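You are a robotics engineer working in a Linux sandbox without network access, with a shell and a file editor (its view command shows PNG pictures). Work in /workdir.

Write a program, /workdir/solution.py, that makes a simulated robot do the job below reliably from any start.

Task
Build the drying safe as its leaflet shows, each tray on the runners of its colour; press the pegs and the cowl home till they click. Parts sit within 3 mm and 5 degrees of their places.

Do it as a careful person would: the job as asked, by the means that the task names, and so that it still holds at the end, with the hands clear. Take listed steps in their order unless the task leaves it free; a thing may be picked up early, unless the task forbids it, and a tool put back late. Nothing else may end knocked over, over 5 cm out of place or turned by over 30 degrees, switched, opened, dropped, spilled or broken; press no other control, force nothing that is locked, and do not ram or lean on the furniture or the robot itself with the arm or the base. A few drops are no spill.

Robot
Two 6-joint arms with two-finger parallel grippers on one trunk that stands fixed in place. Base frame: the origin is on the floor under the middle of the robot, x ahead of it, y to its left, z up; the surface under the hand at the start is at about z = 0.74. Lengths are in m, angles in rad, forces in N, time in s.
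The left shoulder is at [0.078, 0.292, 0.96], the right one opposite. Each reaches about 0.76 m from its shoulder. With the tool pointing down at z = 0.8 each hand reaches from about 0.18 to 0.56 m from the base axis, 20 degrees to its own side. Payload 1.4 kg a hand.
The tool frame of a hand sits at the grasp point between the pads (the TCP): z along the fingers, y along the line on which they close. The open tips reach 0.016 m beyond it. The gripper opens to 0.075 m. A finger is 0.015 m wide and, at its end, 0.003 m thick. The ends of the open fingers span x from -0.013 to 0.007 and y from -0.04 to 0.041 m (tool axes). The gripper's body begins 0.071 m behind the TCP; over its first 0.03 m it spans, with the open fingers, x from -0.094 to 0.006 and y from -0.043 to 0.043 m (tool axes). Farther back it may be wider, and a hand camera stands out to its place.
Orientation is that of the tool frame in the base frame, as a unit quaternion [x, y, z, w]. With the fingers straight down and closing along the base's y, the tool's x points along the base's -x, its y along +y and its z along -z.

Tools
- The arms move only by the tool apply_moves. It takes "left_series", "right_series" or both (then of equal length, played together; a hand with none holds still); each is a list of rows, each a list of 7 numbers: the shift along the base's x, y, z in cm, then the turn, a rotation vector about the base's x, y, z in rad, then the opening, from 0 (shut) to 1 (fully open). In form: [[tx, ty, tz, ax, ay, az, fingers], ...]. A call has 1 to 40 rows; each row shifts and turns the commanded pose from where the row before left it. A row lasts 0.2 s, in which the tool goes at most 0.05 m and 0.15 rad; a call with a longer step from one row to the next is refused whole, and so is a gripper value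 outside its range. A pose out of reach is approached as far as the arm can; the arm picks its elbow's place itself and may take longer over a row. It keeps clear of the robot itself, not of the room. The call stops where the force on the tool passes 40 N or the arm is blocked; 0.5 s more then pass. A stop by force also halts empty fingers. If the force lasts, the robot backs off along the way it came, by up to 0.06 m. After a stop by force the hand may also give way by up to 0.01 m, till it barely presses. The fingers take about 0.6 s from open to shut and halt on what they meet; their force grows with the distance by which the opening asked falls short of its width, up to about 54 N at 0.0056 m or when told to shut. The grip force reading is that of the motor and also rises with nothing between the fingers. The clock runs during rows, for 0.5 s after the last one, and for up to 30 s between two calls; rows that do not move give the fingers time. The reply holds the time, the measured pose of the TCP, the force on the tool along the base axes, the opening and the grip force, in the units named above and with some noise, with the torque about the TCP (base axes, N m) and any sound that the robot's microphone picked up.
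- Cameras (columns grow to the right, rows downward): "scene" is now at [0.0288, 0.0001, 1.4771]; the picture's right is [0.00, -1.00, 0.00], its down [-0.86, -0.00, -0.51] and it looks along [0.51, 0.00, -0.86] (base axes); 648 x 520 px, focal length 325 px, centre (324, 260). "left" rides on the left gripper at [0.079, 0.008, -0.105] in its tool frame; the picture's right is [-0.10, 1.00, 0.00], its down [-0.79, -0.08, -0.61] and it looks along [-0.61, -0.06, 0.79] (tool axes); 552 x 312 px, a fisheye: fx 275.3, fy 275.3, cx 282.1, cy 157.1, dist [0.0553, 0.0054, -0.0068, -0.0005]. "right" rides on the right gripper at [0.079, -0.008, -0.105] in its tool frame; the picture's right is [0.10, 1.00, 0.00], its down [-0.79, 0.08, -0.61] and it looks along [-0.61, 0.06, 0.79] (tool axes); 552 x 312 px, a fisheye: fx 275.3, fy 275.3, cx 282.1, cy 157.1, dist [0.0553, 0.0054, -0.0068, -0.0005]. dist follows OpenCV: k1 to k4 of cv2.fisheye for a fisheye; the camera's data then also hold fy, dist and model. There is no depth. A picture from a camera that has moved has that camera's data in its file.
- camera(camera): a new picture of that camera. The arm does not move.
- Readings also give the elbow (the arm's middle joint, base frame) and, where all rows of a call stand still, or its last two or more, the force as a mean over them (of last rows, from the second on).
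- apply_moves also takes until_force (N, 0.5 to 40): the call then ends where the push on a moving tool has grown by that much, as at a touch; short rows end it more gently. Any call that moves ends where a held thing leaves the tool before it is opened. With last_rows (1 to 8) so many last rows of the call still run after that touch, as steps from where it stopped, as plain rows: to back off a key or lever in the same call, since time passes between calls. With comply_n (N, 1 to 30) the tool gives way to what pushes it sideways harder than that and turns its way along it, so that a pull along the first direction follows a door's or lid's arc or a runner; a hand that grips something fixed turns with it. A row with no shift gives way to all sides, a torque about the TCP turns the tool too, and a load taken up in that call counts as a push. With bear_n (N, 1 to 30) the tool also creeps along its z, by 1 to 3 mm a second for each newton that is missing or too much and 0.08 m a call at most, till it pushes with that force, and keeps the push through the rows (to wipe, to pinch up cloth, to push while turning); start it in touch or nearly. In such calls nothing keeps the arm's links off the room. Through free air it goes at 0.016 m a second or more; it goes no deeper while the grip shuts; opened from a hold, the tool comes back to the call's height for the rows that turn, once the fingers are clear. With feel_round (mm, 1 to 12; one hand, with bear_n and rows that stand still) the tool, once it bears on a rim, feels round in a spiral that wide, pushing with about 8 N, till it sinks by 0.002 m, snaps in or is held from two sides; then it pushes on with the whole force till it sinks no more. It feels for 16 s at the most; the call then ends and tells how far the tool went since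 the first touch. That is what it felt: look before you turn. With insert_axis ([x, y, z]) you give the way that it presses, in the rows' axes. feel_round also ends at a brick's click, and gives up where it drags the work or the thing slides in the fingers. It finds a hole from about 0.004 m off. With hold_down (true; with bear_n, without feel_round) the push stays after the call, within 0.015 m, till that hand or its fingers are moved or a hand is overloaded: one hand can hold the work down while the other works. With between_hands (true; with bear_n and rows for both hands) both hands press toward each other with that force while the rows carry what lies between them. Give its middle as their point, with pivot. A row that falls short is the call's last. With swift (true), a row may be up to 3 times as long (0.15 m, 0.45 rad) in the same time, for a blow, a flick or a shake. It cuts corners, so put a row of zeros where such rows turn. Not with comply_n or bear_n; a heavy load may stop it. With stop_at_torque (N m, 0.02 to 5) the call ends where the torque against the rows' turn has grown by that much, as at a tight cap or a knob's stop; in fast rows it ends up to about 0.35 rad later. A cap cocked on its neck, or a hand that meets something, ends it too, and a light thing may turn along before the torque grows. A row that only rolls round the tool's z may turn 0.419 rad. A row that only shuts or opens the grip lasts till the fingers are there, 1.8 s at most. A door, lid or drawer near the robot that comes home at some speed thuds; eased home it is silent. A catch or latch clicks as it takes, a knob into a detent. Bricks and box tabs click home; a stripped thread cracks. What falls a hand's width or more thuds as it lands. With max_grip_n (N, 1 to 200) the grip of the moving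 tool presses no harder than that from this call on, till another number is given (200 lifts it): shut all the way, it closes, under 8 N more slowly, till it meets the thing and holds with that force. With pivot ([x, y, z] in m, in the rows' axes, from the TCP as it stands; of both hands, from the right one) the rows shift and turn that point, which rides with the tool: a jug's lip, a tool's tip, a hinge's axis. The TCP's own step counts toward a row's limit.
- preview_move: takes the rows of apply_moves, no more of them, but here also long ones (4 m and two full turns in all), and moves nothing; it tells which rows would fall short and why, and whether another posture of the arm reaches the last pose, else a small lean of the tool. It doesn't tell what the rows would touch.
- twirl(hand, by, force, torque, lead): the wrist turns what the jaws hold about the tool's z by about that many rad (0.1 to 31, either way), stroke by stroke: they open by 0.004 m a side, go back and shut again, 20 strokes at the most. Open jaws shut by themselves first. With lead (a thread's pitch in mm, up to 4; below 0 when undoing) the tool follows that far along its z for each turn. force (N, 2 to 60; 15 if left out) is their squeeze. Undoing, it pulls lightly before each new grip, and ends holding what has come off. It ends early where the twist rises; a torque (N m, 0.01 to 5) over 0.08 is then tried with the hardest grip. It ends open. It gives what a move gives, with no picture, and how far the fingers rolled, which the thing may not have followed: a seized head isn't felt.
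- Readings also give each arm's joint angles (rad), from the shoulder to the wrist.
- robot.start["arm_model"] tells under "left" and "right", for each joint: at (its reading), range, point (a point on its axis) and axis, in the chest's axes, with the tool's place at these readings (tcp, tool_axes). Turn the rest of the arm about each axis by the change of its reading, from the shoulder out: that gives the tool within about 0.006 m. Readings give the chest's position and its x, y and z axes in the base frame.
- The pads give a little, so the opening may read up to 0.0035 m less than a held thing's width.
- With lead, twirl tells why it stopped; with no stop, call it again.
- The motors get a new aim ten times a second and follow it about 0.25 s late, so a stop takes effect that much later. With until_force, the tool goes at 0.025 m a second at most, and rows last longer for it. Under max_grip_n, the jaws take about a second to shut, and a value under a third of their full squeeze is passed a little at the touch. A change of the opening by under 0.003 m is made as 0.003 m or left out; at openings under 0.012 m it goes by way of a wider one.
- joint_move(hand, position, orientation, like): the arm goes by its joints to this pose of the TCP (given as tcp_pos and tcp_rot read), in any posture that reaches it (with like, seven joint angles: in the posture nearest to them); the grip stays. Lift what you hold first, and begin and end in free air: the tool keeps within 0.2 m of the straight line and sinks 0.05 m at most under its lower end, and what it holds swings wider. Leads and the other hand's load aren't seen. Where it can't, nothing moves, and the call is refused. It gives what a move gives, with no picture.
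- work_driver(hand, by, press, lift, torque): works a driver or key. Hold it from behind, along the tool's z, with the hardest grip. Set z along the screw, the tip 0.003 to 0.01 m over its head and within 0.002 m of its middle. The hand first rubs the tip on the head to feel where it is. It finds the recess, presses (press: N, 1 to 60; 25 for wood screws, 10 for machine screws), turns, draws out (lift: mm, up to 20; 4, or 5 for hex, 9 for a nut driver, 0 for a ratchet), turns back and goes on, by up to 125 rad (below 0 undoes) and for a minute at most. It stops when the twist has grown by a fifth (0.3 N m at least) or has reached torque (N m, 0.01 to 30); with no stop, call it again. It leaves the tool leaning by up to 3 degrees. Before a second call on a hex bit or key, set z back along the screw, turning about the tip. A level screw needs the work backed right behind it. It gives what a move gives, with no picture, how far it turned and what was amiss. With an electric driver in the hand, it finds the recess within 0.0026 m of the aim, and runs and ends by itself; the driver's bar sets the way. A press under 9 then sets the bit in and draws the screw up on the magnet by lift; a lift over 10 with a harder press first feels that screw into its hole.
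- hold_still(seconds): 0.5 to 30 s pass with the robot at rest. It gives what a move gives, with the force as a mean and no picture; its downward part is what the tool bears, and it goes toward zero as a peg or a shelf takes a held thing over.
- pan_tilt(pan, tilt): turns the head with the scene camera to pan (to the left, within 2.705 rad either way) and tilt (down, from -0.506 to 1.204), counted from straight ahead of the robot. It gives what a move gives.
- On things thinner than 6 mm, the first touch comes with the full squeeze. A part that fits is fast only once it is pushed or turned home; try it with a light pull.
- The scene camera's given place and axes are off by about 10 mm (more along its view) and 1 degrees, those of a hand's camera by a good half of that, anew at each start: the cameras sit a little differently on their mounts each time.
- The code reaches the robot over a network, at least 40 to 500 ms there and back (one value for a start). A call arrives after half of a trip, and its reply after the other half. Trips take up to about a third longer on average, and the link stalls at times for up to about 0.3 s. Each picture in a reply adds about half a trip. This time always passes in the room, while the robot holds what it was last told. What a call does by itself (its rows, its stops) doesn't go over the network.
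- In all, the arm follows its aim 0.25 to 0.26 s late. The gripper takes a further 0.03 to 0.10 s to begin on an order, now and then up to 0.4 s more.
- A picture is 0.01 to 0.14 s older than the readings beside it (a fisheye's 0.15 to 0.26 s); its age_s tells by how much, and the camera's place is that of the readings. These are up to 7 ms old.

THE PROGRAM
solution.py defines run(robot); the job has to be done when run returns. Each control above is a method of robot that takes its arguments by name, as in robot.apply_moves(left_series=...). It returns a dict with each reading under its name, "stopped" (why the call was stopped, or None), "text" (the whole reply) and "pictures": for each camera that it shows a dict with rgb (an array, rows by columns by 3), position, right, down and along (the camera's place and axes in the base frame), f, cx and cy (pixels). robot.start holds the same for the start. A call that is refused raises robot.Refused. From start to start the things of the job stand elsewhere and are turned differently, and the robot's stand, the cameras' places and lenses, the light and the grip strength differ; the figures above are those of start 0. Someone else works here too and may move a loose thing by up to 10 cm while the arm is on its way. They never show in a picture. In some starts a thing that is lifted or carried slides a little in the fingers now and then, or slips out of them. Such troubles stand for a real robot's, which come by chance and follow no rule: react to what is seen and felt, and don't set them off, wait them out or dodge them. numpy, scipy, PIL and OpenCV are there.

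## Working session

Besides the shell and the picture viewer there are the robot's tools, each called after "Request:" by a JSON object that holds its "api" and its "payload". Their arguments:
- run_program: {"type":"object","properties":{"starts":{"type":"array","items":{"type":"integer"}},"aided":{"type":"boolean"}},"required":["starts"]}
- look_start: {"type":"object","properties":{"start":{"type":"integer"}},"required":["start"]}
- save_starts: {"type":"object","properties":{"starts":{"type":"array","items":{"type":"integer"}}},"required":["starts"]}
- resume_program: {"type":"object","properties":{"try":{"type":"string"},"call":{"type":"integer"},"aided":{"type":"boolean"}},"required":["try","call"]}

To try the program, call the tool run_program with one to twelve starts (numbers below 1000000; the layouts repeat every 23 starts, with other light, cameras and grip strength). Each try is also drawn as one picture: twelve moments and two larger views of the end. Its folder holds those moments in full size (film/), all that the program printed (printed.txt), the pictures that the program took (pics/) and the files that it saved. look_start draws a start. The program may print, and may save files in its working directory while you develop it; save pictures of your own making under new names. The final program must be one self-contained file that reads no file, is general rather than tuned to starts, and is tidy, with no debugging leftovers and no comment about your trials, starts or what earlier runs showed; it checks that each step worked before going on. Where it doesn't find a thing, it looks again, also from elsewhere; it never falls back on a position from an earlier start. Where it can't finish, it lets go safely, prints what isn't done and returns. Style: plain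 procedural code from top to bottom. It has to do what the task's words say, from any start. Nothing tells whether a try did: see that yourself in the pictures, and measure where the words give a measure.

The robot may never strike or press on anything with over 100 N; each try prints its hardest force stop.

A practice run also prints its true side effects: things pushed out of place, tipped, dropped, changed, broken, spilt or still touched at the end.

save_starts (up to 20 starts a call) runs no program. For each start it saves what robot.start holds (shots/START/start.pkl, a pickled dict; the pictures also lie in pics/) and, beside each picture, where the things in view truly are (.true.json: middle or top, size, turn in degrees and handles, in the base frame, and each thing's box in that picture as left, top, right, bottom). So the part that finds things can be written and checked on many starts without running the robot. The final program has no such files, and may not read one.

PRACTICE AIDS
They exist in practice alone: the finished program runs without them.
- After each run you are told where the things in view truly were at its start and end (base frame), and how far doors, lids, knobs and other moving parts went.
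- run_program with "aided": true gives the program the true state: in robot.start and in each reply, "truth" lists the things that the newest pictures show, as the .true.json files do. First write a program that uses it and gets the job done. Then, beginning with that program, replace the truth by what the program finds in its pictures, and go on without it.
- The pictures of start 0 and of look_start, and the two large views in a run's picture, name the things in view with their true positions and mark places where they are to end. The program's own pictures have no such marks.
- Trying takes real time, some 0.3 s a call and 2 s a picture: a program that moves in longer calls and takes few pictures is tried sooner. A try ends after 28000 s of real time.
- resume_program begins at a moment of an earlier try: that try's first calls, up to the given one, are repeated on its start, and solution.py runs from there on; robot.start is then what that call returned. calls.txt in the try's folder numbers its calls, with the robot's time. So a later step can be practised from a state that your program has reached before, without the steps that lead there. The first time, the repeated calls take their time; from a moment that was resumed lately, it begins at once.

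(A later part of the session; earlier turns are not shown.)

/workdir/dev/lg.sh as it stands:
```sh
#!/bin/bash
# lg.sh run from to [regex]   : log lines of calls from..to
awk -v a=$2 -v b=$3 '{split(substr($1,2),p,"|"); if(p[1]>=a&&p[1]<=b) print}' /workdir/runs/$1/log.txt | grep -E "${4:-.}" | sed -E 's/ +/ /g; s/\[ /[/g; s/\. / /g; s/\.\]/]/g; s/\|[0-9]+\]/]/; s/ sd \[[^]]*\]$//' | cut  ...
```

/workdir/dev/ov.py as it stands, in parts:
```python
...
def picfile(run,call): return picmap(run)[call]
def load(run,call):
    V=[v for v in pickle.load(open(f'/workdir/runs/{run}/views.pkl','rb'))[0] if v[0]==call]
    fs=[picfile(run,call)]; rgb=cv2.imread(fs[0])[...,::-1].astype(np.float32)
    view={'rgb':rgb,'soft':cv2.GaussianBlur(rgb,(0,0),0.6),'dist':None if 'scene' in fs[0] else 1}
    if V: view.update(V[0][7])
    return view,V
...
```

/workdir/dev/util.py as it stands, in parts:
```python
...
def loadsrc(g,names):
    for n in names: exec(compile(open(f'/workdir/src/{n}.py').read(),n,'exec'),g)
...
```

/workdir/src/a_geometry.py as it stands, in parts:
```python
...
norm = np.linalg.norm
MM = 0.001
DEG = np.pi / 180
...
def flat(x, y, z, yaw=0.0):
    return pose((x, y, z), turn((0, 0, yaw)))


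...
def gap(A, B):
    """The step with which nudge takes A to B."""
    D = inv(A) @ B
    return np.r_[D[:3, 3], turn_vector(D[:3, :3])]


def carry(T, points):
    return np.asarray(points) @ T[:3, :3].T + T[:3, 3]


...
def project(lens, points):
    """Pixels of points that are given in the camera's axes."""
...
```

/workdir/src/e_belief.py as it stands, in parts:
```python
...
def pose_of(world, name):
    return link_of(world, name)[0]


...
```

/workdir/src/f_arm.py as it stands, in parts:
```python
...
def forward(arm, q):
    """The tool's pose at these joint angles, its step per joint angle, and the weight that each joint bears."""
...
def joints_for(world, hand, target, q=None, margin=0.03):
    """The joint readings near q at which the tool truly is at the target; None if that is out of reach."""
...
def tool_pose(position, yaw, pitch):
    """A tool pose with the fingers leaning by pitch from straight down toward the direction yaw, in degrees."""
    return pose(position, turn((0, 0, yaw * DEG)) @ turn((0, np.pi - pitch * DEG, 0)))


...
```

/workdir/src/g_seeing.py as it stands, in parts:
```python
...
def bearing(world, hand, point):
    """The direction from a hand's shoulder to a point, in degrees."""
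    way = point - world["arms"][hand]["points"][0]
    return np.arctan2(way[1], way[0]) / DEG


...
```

```bash
cd /workdir/dev; export OMP_NUM_THREADS=1; cat > t12.py <<'E'
from ov import *
loadsrc(globals(),['a_geometry','c_edges','d_parts','e_belief','f_arm','g_seeing','h_job'])
run='010_start1'
V,M=pickle.load(open(f'/workdir/runs/{run}/views.pkl','rb'))
for c in (271,274,280,282,285,291,297,303,309,315,318,324,343):
    f=picfile(run,c); j=json.load(open(f[:-4]+'.json')); print(c,os.path.basename(f),{k:j[k] for k in ('position','along','age_s') if k in j})
w,_=pickle.load(open(f'/workdir/runs/{run}/ck_front_screen.pkl','rb'))
a=w['arms']['left']
print(pose_of(w,'left'),pose_of(w,'frame'))
print(forward(a,a['q'])[0],forward(a,a['aim'])[0])
print([ (m[1],m[2],m[3],m[4]) for m in M if m[0]=='left'][-8:])
E
python t12.py;  python ov.py 3 400 010_start1:274 010_start1:280 010_start1:285 010_start1:297 010_start1:309 010_start1:318
```

```text
271 308_left.png {'position': [0.3871, 0.0333, 0.9545], 'along': [0.876, -0.478, -0.0643], 'age_s': 0.226}
274 311_left.png {'position': [0.5715, 0.163, 0.9638], 'along': [0.0409, -0.9925, -0.1156], 'age_s': 0.202}
280 318_left.png {'position': [0.5512, 0.1707, 0.9167], 'along': [0.017, -0.9839, -0.178], 'age_s': 0.203}
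282 320_left.png {'position': [0.5512, 0.1707, 0.9167], 'along': [0.017, -0.9839, -0.178], 'age_s': 0.202}
285 323_left.png {'position': [0.5512, 0.1708, 0.9166], 'along': [0.0171, -0.9839, -0.1781], 'age_s': 0.23}
291 329_left.png {'position': [0.5512, 0.1709, 0.9165], 'along': [0.0171, -0.9839, -0.1781], 'age_s': 0.224}
297 335_left.png {'position': [0.5512, 0.171, 0.9163], 'along': [0.0172, -0.9839, -0.1781], 'age_s': 0.208}
303 342_left.png {'position': [0.5512, 0.1711, 0.9162], 'along': [0.0172, -0.9839, -0.1781], 'age_s': 0.205}
309 348_left.png {'position': [0.5513, 0.1713, 0.9159], 'along': [0.0175, -0.9839, -0.1782], 'age_s': 0.208}
315 354_left.png {'position': [0.5513, 0.1714, 0.9158], 'along': [0.0174, -0.9839, -0.1782], 'age_s': 0.222}
318 357_left.png {'position': [0.5513, 0.1714, 0.9157], 'along': [0.0174, -0.9839, -0.1782], 'age_s': 0.207}
324 364_left.png {'position': [0.5513, 0.1715, 0.9155], 'along': [0.0174, -0.9839, -0.1782], 'age_s': 0.228}
343 384_left.png {'position': [0.3999, 0.1873, 0.9661], 'along': [0.1987, -0.9751, -0.0986], 'age_s': 0.212}
[[-0.16  0.99 -0.03  0.55]
 [ 0.75  0.1  -0.65  0.04]
 [-0.64 -0.13 -0.76  0.88]
 [ 0.    0.    0.    1.  ]] [[ 1.   -0.01  0.    0.53]
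 [ 0.01  1.   -0.   -0.05]
 [-0.    0.    1.    0.74]
 [ 0.    0.    0.    1.  ]]
[[-0.11  0.99  0.01  0.55]
 [ 0.74  0.09 -0.67  0.04]
 [-0.66 -0.07 -0.74  0.89]
 [ 0.    0.    0.    1.  ]] [[-0.02  1.    0.1   0.58]
 [ 0.7   0.08 -0.71  0.03]
 [-0.71  0.06 -0.7   0.93]
 [ 0.    0.    0.    1.  ]]
[(array([ 0.54,  0.5 ,  1.69,  0.06,  1.03, -0.44]), array([ 0.66,  0.4 ,  1.86, -0.13,  1.32, -0.17]), array([ 0.65,  0.41,  1.86, -0.12,  1.31, -0.17]), array([ 0.66,  0.4 ,  1.86, -0.13,  1.32, -0.17])), (array([ 0.66,  0.41,  1.86, -0.12,  1.31, -0.17]), array([0.67, 0.54, 1.47, 0.29, 1.72, 0.18]), array([0.67, 0.54, 1.47, 0.29, 1.72, 0.18]), array([0.67, 0.55, 1.47, 0.29, 1.73, 0.18])), (array([0.67, 0.54, 1.47, 0.29, 1.72, 0.18]), array([ 0.35,  1.15,  0.33,  1.22,  0.89, -1.  ]), array([ 0.35,  1.09,  0.41,  1.16,  0.89, -1.  ]), array([ 0.34,  1.16,  0.32,  1.22,  0.89, -1.01])), (array([ 0.35,  1.12,  0.54,  1.18,  0.89, -1.  ]), array([ 0.42,  0.25,  2.04,  0.08,  0.88, -0.63]), array([ 0.35,  1.14,  0.52,  1.21,  0.9 , -1.  ]), array([ 0.35,  1.14,  0.52,  1.21,  0.9 , -1.  ])), (array([ 0.35,  1.14,  0.52,  1.21,  0.9 , -1.  ]), array([ 0.43,  0.23,  1.84,  0.46,  1.  , -0.71]), array([ 0.43,  0.23,  1.82,  0.46,  1.  , -0.72]), array([ 0.43,  0.23,  1.85,  0.46,  1.  , -0.72])), (array([ 0.43,  0.23,  1.82,  0.46,  1.  , -0.72]), array([ 0.45,  0.41,  1.62,  0.58,  0.93, -0.88]), array([ 0.45,  0.41,  1.65,  0.57,  0.92, -0.88]), array([ 0.45,  0.43,  1.63,  0.59,  0.92, -0.88])), (array([ 0.45,  0.41,  1.64,  0.57,  0.92, -0.88]), array([ 0.39,  0.38,  1.66,  0.46,  1.03, -0.66]), array([ 0.39,  0.38,  1.66,  0.46,  1.03, -0.67]), array([ 0.39,  0.38,  1.66,  0.47,  1.03, -0.66])), (array([ 0.39,  0.38,  1.66,  0.46,  1.03, -0.67]), array([ 0.65,  0.18,  1.94,  0.17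,  1.53, -0.02]), array([ 0.66,  0.19,  1.93,  0.19,  1.54, -0.02]), array([ 0.65,  0.18,  1.95,  0.18,  1.54, -0.01]))]
```

View /workdir/out/a.png

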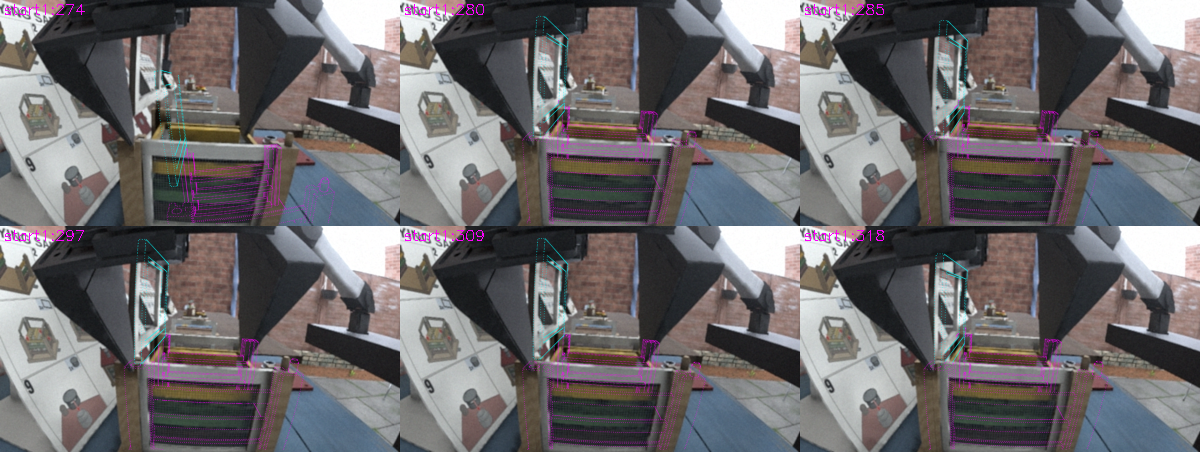

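```bash
cd /workdir/dev; export OMP_NUM_THREADS=1; cat > t12.py <<'E'
from ov import *
loadsrc(globals(),['a_geometry','c_edges','d_parts','e_belief','f_arm','g_seeing','h_job'])
run='010_start1'
view,V=load(run,280)
T=V[0][3]
for p in [(-67.5,67.5,114),(67.5,67.5,114),(-67.5,-67.5,114),(67.5,-67.5,114)]:
    print(p, (np.array([551,311])-project(view,carry(T,np.array(p)*MM)))*400/552, carry(T,np.array(p)*MM))
rows=[]
for run in ('010_start0','010_start1','010_start2'):
    V,M=pickle.load(open(f'/workdir/runs/{run}/views.pkl','rb'))
    w,_=pickle.load(open(f'/workdir/runs/{run}/ck_survey.pkl','rb'))
    for hand,q0,q1,q,aim,lag,free in M:
        if free:
            a=w['arms'][hand]; rows.append((q1[2],norm(gap(forward(a,q1)[0],forward(a,q)[0])[:3])*1e3,norm(q1-q0)))
rows=np.array(rows)
for lo in np.arange(0.1,2.4,0.1):
    s=(rows[:,0]>=lo)&(rows[:,0]<lo+0.1)&(rows[:,2]<0.2)
    if s.any(): print(round(lo,1),s.sum(),np.median(rows[s,1]).round(1),rows[s,1].max().round(1))
E
python t12.py
```

```text
(-67.5, 67.5, 114) [296.57 149.22] [-0.09 -0.03  0.16]
(67.5, 67.5, 114) [139.46 142.4 ] [ 0.05 -0.03  0.16]
(-67.5, -67.5, 114) [254.73 115.5 ] [-0.09 -0.01  0.29]
(67.5, -67.5, 114) [164.51 110.42] [0.05 0.   0.29]
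0.4 9 3.7 4.6
0.5 50 1.7 5.7
0.6 24 1.4 3.4
0.7 64 1.5 4.0
0.8 5 1.5 2.4
0.9 5 1.7 2.0
1.0 3 1.8 2.0
1.1 44 1.2 7.9
1.2 9 1.9 2.7
1.3 162 2.4 29.4
1.4 25 1.0 3.1
1.5 32 1.0 4.7
1.6 13 1.1 1.9
1.7 24 0.9 2.0
1.8 3 0.9 1.0
2.0 1 0.6 0.6
2.1 2 0.4 0.6
2.3 5 0.7 1.8
```

```bash
cd /workdir/dev; export OMP_NUM_THREADS=1; cat > t12.py <<'E'
from ov import *
loadsrc(globals(),['a_geometry','c_edges','d_parts','e_belief','f_arm','g_seeing','h_job'])
for run in ('010_start1','010_start2'):
    V,M=pickle.load(open(f'/workdir/runs/{run}/views.pkl','rb'))
    w,_=pickle.load(open(f'/workdir/runs/{run}/ck_survey.pkl','rb'))
    L=[l for l in open(f'/workdir/runs/{run}/log.txt') if ' move ' in l or 'STEP' in l]
    k=0; st={}
    for l in L:
        if 'STEP' in l: title=l.split('STEP')[1].split('real')[0]; continue
        st.setdefault((title,M[k][0]),[]).append(M[k][2][2]); k+=1
    print(run,{k:(round(min(v),2),round(float(np.median(v)),2)) for k,v in st.items()})
a=w['arms']['right']; print(a['points'],a['axes'],a['tool'],a['at'])
w,_=pickle.load(open(f'/workdir/runs/{run}/ck_end.pkl','rb'))
for x in (-8,-25,-45):
  for pitch in (60,70,75,80,85,90,95):
    out=[]
    for z in (853,873,957,972):
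        q=joints_for(w,'right',tool_pose((0.593,-0.05+x*MM,z*MM),90,pitch))
        out.append(None if q is None else round(q[2],2))
    print(x,pitch,out, None if q is None else q)
E
python t12.py; dev/lg.sh 2>/dev/null; ./lg.sh 010_start2 280 327 "move|=" | head -60
```

```text
010_start1 {(' survey ', 'left'): (np.float64(1.27), 1.73), (' survey ', 'right'): (np.float64(1.75), 1.91), (' root tray ', 'left'): (np.float64(0.92), 1.12), (' leaf tray ', 'left'): (np.float64(0.84), 1.56), (' flower tray ', 'left'): (np.float64(0.72), 1.51), (' left screen ', 'right'): (np.float64(0.45), 0.67), (' left screen ', 'left'): (np.float64(1.89), 2.01), (' right screen ', 'right'): (np.float64(1.26), 1.34), (' right screen ', 'left'): (np.float64(1.69), 1.77), (' back screen ', 'right'): (np.float64(0.42), 0.52), (' back screen ', 'left'): (np.float64(0.33), 0.9), (' front screen ', 'right'): (np.float64(1.1), 1.17), (' front screen ', 'left'): (np.float64(1.62), 1.84), (' roof ', 'right'): (np.float64(1.15), 1.21), (' roof ', 'left'): (np.float64(1.66), 1.8)}
010_start2 {(' survey ', 'left'): (np.float64(1.3), 1.71), (' survey ', 'right'): (np.float64(1.73), 1.9), (' root tray ', 'left'): (np.float64(0.89), 1.57), (' leaf tray ', 'left'): (np.float64(0.79), 1.53), (' flower tray ', 'left'): (np.float64(0.66), 1.49), (' left screen ', 'right'): (np.float64(0.35), 0.55), (' left screen ', 'left'): (np.float64(1.86), 1.98), (' right screen ', 'right'): (np.float64(1.25), 1.32), (' right screen ', 'left'): (np.float64(1.66), 1.75), (' back screen ', 'right'): (np.float64(0.48), 0.53), (' back screen ', 'left'): (np.float64(1.42), 1.44), (' front screen ', 'right'): (np.float64(1.07), 1.18), (' front screen ', 'left'): (np.float64(1.59), 1.94), (' roof ', 'right'): (np.float64(1.11),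 1.2), (' roof ', 'left'): (np.float64(1.63), 1.78)}
[[ 0.06 -0.3   0.92]
 [ 0.08 -0.31  0.96]
 [ 0.1  -0.32  1.22]
 [ 0.32 -0.45  1.25]
 [ 0.35 -0.47  1.18]
 [ 0.32 -0.45  1.14]] [[ 0.    0.    1.  ]
 [ 0.5   0.86  0.  ]
 [ 0.5   0.86  0.  ]
 [ 0.5   0.86  0.  ]
 [-0.86  0.5  -0.01]
 [ 0.   -0.01 -1.  ]] [[-1.    0.    0.    0.27]
 [ 0.    1.   -0.01 -0.45]
 [-0.   -0.01 -1.    1.01]
 [ 0.    0.    0.    1.  ]] [-0.53  0.1   1.6   1.44  1.58 -0.53]
-8 60 [np.float64(0.63), np.float64(0.54), None, None] None
-8 70 [np.float64(0.87), np.float64(0.83), np.float64(0.44), None] None
-8 75 [np.float64(0.98), np.float64(0.96), np.float64(0.73), np.float64(0.65)] [ 0.17  1.05  0.65  0.86  0.32 -0.92]
-8 80 [np.float64(1.1), np.float64(1.09), np.float64(0.94), np.float64(0.9)] [ 0.16  0.96  0.9   0.53  0.25 -0.76]
-8 85 [np.float64(1.23), np.float64(1.23), np.float64(1.15), np.float64(1.13)] [ 0.15  0.91  1.13  0.05  0.19 -0.46]
-8 90 [np.float64(1.27), np.float64(1.29), np.float64(1.29), np.float64(1.28)] [ 0.14  0.94  1.28 -0.64  0.16  0.03]
-8 95 [np.float64(1.1), np.float64(1.14), np.float64(1.22), np.float64(1.23)] [ 0.14  1.08  1.23 -1.26  0.18  0.56]
-25 60 [np.float64(0.63), np.float64(0.55), None, None] None
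-25 70 [np.float64(0.85), np.float64(0.81), np.float64(0.35), None] None
-25 75 [np.float64(0.95), np.float64(0.93), np.float64(0.68), np.float64(0.58)] [ 0.14  1.08  0.58  0.98  0.31 -1.01]
-25 80 [np.float64(1.08), np.float64(1.06), np.float64(0.9), np.float64(0.85)] [ 0.13  0.98  0.85  0.66  0.23 -0.86]
-25 85 [np.float64(1.22), np.float64(1.22), np.float64(1.13), np.float64(1.1)] [ 0.12  0.91  1.1   0.17  0.16 -0.56]
-25 90 [np.float64(1.29), np.float64(1.31), np.float64(1.31), np.float64(1.3)] [ 0.11  0.93  1.3  -0.64  0.13  0.03]
-25 95 [None, None, np.float64(1.2), np.float64(1.21)] [ 0.11  1.11  1.21 -1.37  0.15  0.67]
-45 60 [np.float64(0.63), np.float64(0.54), None, None] None
-45 70 [np.float64(0.81), np.float64(0.77), None, None] None
-45 75 [np.float64(0.9), np.float64(0.87), np.float64(0.57), np.float64(0.42)] [ 0.11  1.15  0.42  1.18  0.29 -1.12]
-45 80 [np.float64(1.01), np.float64(0.99), np.float64(0.8), np.float64(0.74)] [ 0.09  1.03  0.74  0.87  0.21 -1.01]
-45 85 [np.float64(1.18), np.float64(1.17), np.float64(1.07), np.float64(1.03)] [ 0.08  0.93  1.03  0.39  0.13 -0.72]
-45 90 [np.float64(1.31), np.float64(1.32), np.float64(1.32), np.float64(1.31)] [ 0.07  0.92  1.31 -0.65  0.09  0.03]
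-45 95 [None, None, None, None] None
[281] move r [532 -292 880] by [0.3 -0.1 39.9] err [-1 -0.4 -3.1 0 0.4 -0.1] F [0.4 0 0.1] op5.0
[282] =lift True
[282] =take True
[283] move r [596 -75 967] by [65.5 217.6 90.3] err [1.2 -1.8 0.2 -0.4 0 -0.5] F [2.7 -0.2 1.2] op5.0
[284] move l [504 -28 938] by [46.5 20.5 15.9] err [0.4 -1.2 1 -0.2 -0.3 -0.1] F [1 -0.3 1.5] op74.5
[286] =observe True 3 screen [68.5 -4.7 132.2 -0.4 0.2 89.1]
[287] move l [549 36 917] by [45.3 65 -21.7] err [0.9 0.2 -0.2 0.2 -0.2 0.3] F [-0.2 -0.3 -0.2] op74.5
[289] =observe True 3 screen [68.8 -4.9 132 -0.5 0.3 88.6]
[290] move r [595 -72 951] by [-2 4.1 -15.2] err [0.5 -0.8 -0.6 -0.2 -0.2 -0.1] F [-1.4 0.4 0.8] op5.0
[291] move r [595 -72 951] by [-0.5 0.7 0.6] err [0.1 -0.7 0.5 -0.2 -0 -0 ] F [-0.7 0 0.2] op5.0
[292] move r [595 -72 951] by [-0.1 0.6 -0.5] err [0.1 -0.5 0.5 -0.2 -0 -0 ] F [0.5 0.7 0.2] op5.0
[293] move r [595 -72 951] by [-0.1 0.5 -0.5] err [0.1 -0.5 0.5 -0.2 -0 -0 ] F [0 -0.5 0.2] op5.0
[295] =observe True 3 screen [66.3 -1.8 117.2 -0.3 0.1 89.9]
[296] move r [595 -72 951] by [-0 1.4 -0.3] err [-0.2 -0.4 0.4 -0.2 -0 -0 ] F [-1.1 0.4 -0.3] op5.0
[297] move r [595 -72 952] by [0.2 0.4 -0.4] err [0.3 -0.4 2 -0.2 -0.1 -0 ] F [-0.6 -0.2 -0.5] op5.0
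[298] move r [595 -72 952] by [-0.3 0.3 -1.9] err [0.3 -0.3 0.1 -0.2 -0.1 -0 ] F [0.4 0.2 0.2] op5.0
[299] move r [595 -72 952] by [-0.3 0.3 -0.1] err [0.3 -0.3 0.1 -0.2 -0.1 -0 ] F [-0.4 -0.6 0.2] op5.0
[301] =observe True 3 screen [66.6 -5 118.6 -2.4 2.4 89.9]
[302] move r [596 -72 949] by [-0.1 0.1 -2.8] err [0.5 1.5 -3.8 -0 0.2 0.4] F [2 0.4 0.9] op5.0
[303] move r [596 -72 949] by [-0.4 -1.9 3.8] err [-0.6 1.2 -2.9 -0.1 0.2 0.1] F [1.2 -0.6 -0.2] op5.0
[304] move r [596 -72 949] by [0.6 -1.3 2.9] err [-0.3 0.9 1.5 0.1 -0.2 0.1] F [1.4 -0.6 -1.4] op5.0
[305] move r [596 -72 949] by [0.4 -1 -1.5] err [-0.3 -0.1 2.4 -0 -0.1 0.1] F [-2.3 0.4 0.3] op5.0
[307] =observe True 3 screen [65.4 5.8 124.7 2.4 -2.4 90.2]
[308] move r [596 -74 945] by [0.3 -1.2 -6.4] err [-1.2 0.5 3.7 0.5 0 0.3] F [4 -0.7 0.1] op5.0
[309] move r [596 -73 945] by [1.1 -0.2 -4 ] err [0.7 -0.6 -1.9 0.1 0.3 0.1] F [-0.1 -0.6 0.3] op5.0
[310] move r [596 -73 945] by [-0.7 0.7 1.8] err [0.7 -0.3 -1.7 0.1 0.2 0.1] F [1.5 -1.5 0.3] op5.0
[311] move r [596 -73 944] by [-0.7 0.3 1.6] err [0.8 -0.3 -1.7 0 0.2 0.1] F [0.4 0.2 0 ] op5.0
[313] =observe True 3 screen [66.7 -2.2 108.5 0.2 0.2 90 ]
[314] move r [595 -71 951] by [-1 2.1 8.3] err [0.8 -1 -4 0.1 0.4 -0.1] F [1.8 -0.2 -0.7] op5.0
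[315] move r [595 -71 951] by [-0.8 1.1 3.9] err [1.1 -1.1 0.3 0.1 -0.1 -0.2] F [1.5 -1 0 ] op5.0
[316] move r [595 -71 951] by [-1.1 1.1 -0.4] err [1 -0.8 2.2 0 -0.4 0 ] F [0.8 0.2 0.6] op5.0
[317] move r [595 -71 951] by [-1 0.9 -2.4] err [0.9 -0.9 3.9 -0 -0.2 0 ] F [-1.4 0.7 0 ] op5.0
[319] =observe True 3 screen [67 2.7 121.4 1.1 -1.1 90 ]
[319] =align False [2.7 -0.9 4.5 -0 -1.4 0 ] 6.0
[320] move r [595 -73 942] by [-0.9 -0.4 -12.9] err [0.2 0.8 1.4 0.1 -0.2 0.2] F [-0.1 0.2 0.1] op5.0
[320] =advance 1.8 [1 -0.5 1.6 -0.2 -0.1 0.2]
[322] =observe True 3 screen [66.3 -2.1 113.2 -1.4 1 90.2]
[323] move r [596 -72 893] by [0.3 0.1 -50.6] err [-0.5 -1 0.4 -0.4 0.3 -0.2] F [-2 0.6 0.6] op5.0
[323] =advance 0.7 [-1.6 0.6 0.6 0.2 0.5 -0.3]
[324] move r [596 -72 864] by [0.4 1 -28.8] err [-0.5 -0.2 -1.8 -0.3 0.1 -0.2] F [-2.7 -0.4 0.2] op5.0
[324] =advance -1.8 [-0.7 0.6 -1.9 0.1 0.3 -0.2]
[326] move r [595 -72 897] by [-0 -0.1 35 ] err [0.5 -0.8 -2.8 -0.1 0.4 -0.1] F [-1.4 -0.5 -0.7] op12.9
[327] =observe True 3 screen [65.7 -0.4 14.6 -0.2 -0.1 89.7]
```

```bash
cd /workdir/dev; export OMP_NUM_THREADS=1; cat > t12.py <<'E'
from ov import *
loadsrc(globals(),['a_geometry','c_edges','d_parts','e_belief','f_arm','g_seeing','h_job'])
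w,_=pickle.load(open(f'/workdir/runs/010_start2/ck_end.pkl','rb'))
for s in range(23):
    t=json.load(open(glob.glob(f'/workdir/shots/{s}/*scene*.true.json')[0] if glob.glob(f'/workdir/shots/{s}/*scene*.true.json') else glob.glob(f'/workdir/shots/{s}/pics/*scene*.true.json')[0]))
    t=t if isinstance(t,list) else t.get('things',t)
    if s==0: print([x for x in t if 'cowl' in x['name'] or 'peg' in x['name']])
    for x in t:
        if 'cowl' in x['name']:
            p=np.array(x.get('middle',x.get('top'))); out=[]
            for pitch in (35,42,48,52):
                T=flat(p[0],p[1],0.74,bearing(w,'left',p)*DEG)@tool_pose((-0.006,0,0.025),0,pitch)
                q=joints_for(w,'left',T); out.append(None if q is None else float(round(q[2],2)))
            print(s,p,out)
E
python t12.py
```

```text
[{'name': 'roof peg', 'centre': [0.494, 0.338, 0.76], 'size': [0.016, 0.016, 0.036], 'yaw': -111.0, 'tilt': 0, 'foot_top_z': [0.742, 0.778]}, {'name': 'roof peg', 'centre': [0.477, 0.294, 0.76], 'size': [0.016, 0.016, 0.036], 'yaw': -111.0, 'tilt': 0, 'foot_top_z': [0.742, 0.778]}, {'name': 'vent cowl', 'centre': [0.648, 0.286, 0.755], 'size': [0.042, 0.042, 0.03], 'yaw': -84.0, 'tilt': 0, 'foot_top_z': [0.74, 0.77]}, {'name': 'peg block', 'centre': [0.485, 0.316, 0.751], 'size': [0.085, 0.04, 0.022], 'yaw': -111.0, 'tilt': 0, 'foot_top_z': [0.74, 0.762], 'box': [204, 258, 228, 271]}]Traceback (most recent call last):
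  File "/workdir/dev/t12.py", line 12, in <module>
    T=flat(p[0],p[1],0.74,bearing(w,'left',p)*DEG)@tool_pose((-0.006,0,0.025),0,pitch)
           ~^^^
IndexError: too many indices for array: array is 0-dimensional, but 1 were indexed
```

```bash
cd /workdir/dev; export OMP_NUM_THREADS=1; sed -i "s/x.get('middle',x.get('top'))/x['centre']/; /if s==0/d" t12.py; python t12.py
```

```text
0 [0.65 0.29 0.76] [1.26, 1.46, 1.59, 1.67]
1 [0.67 0.28 0.76] [1.04, 1.27, 1.43, 1.52]
2 [0.69 0.18 0.76] [0.72, 1.04, 1.23, 1.33]
3 [0.69 0.27 0.76] [0.78, 1.08, 1.27, 1.36]
4 [0.66 0.23 0.76] [1.1, 1.32, 1.47, 1.55]
5 [0.65 0.26 0.76] [1.22, 1.42, 1.56, 1.64]
6 [0.62 0.28 0.76] [1.46, 1.63, 1.76, 1.83]
7 [0.64 0.27 0.76] [1.32, 1.51, 1.64, 1.72]
8 [0.67 0.18 0.76] [1.02, 1.25, 1.41, 1.5]
9 [0.66 0.27 0.76] [1.18, 1.39, 1.53, 1.61]
10 [0.64 0.21 0.76] [1.24, 1.44, 1.58, 1.66]
11 [0.58 0.3  0.76] [1.7, 1.85, 1.96, 2.03]
12 [0.71 0.16 0.76] [None, 0.79, 1.04, 1.16]
13 [0.68 0.17 0.76] [0.75, 1.07, 1.25, 1.35]
14 [0.6  0.27 0.76] [1.6, 1.76, 1.87, 1.94]
15 [0.63 0.26 0.76] [1.36, 1.55, 1.68, 1.75]
16 [0.57 0.3  0.76] [1.77, 1.92, 2.03, 2.09]
17 [0.64 0.25 0.76] [1.31, 1.5, 1.63, 1.71]
18 [0.57 0.29 0.76] [1.75, 1.9, 2.01, 2.07]
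19 [0.59 0.29 0.76] [1.67, 1.83, 1.94, 2.01]
20 [0.6  0.25 0.76] [1.57, 1.73, 1.85, 1.92]
21 [0.62 0.21 0.76] [1.41, 1.59, 1.71, 1.79]
22 [0.57 0.3  0.76] [1.75, 1.9, 2.01, 2.07]
```

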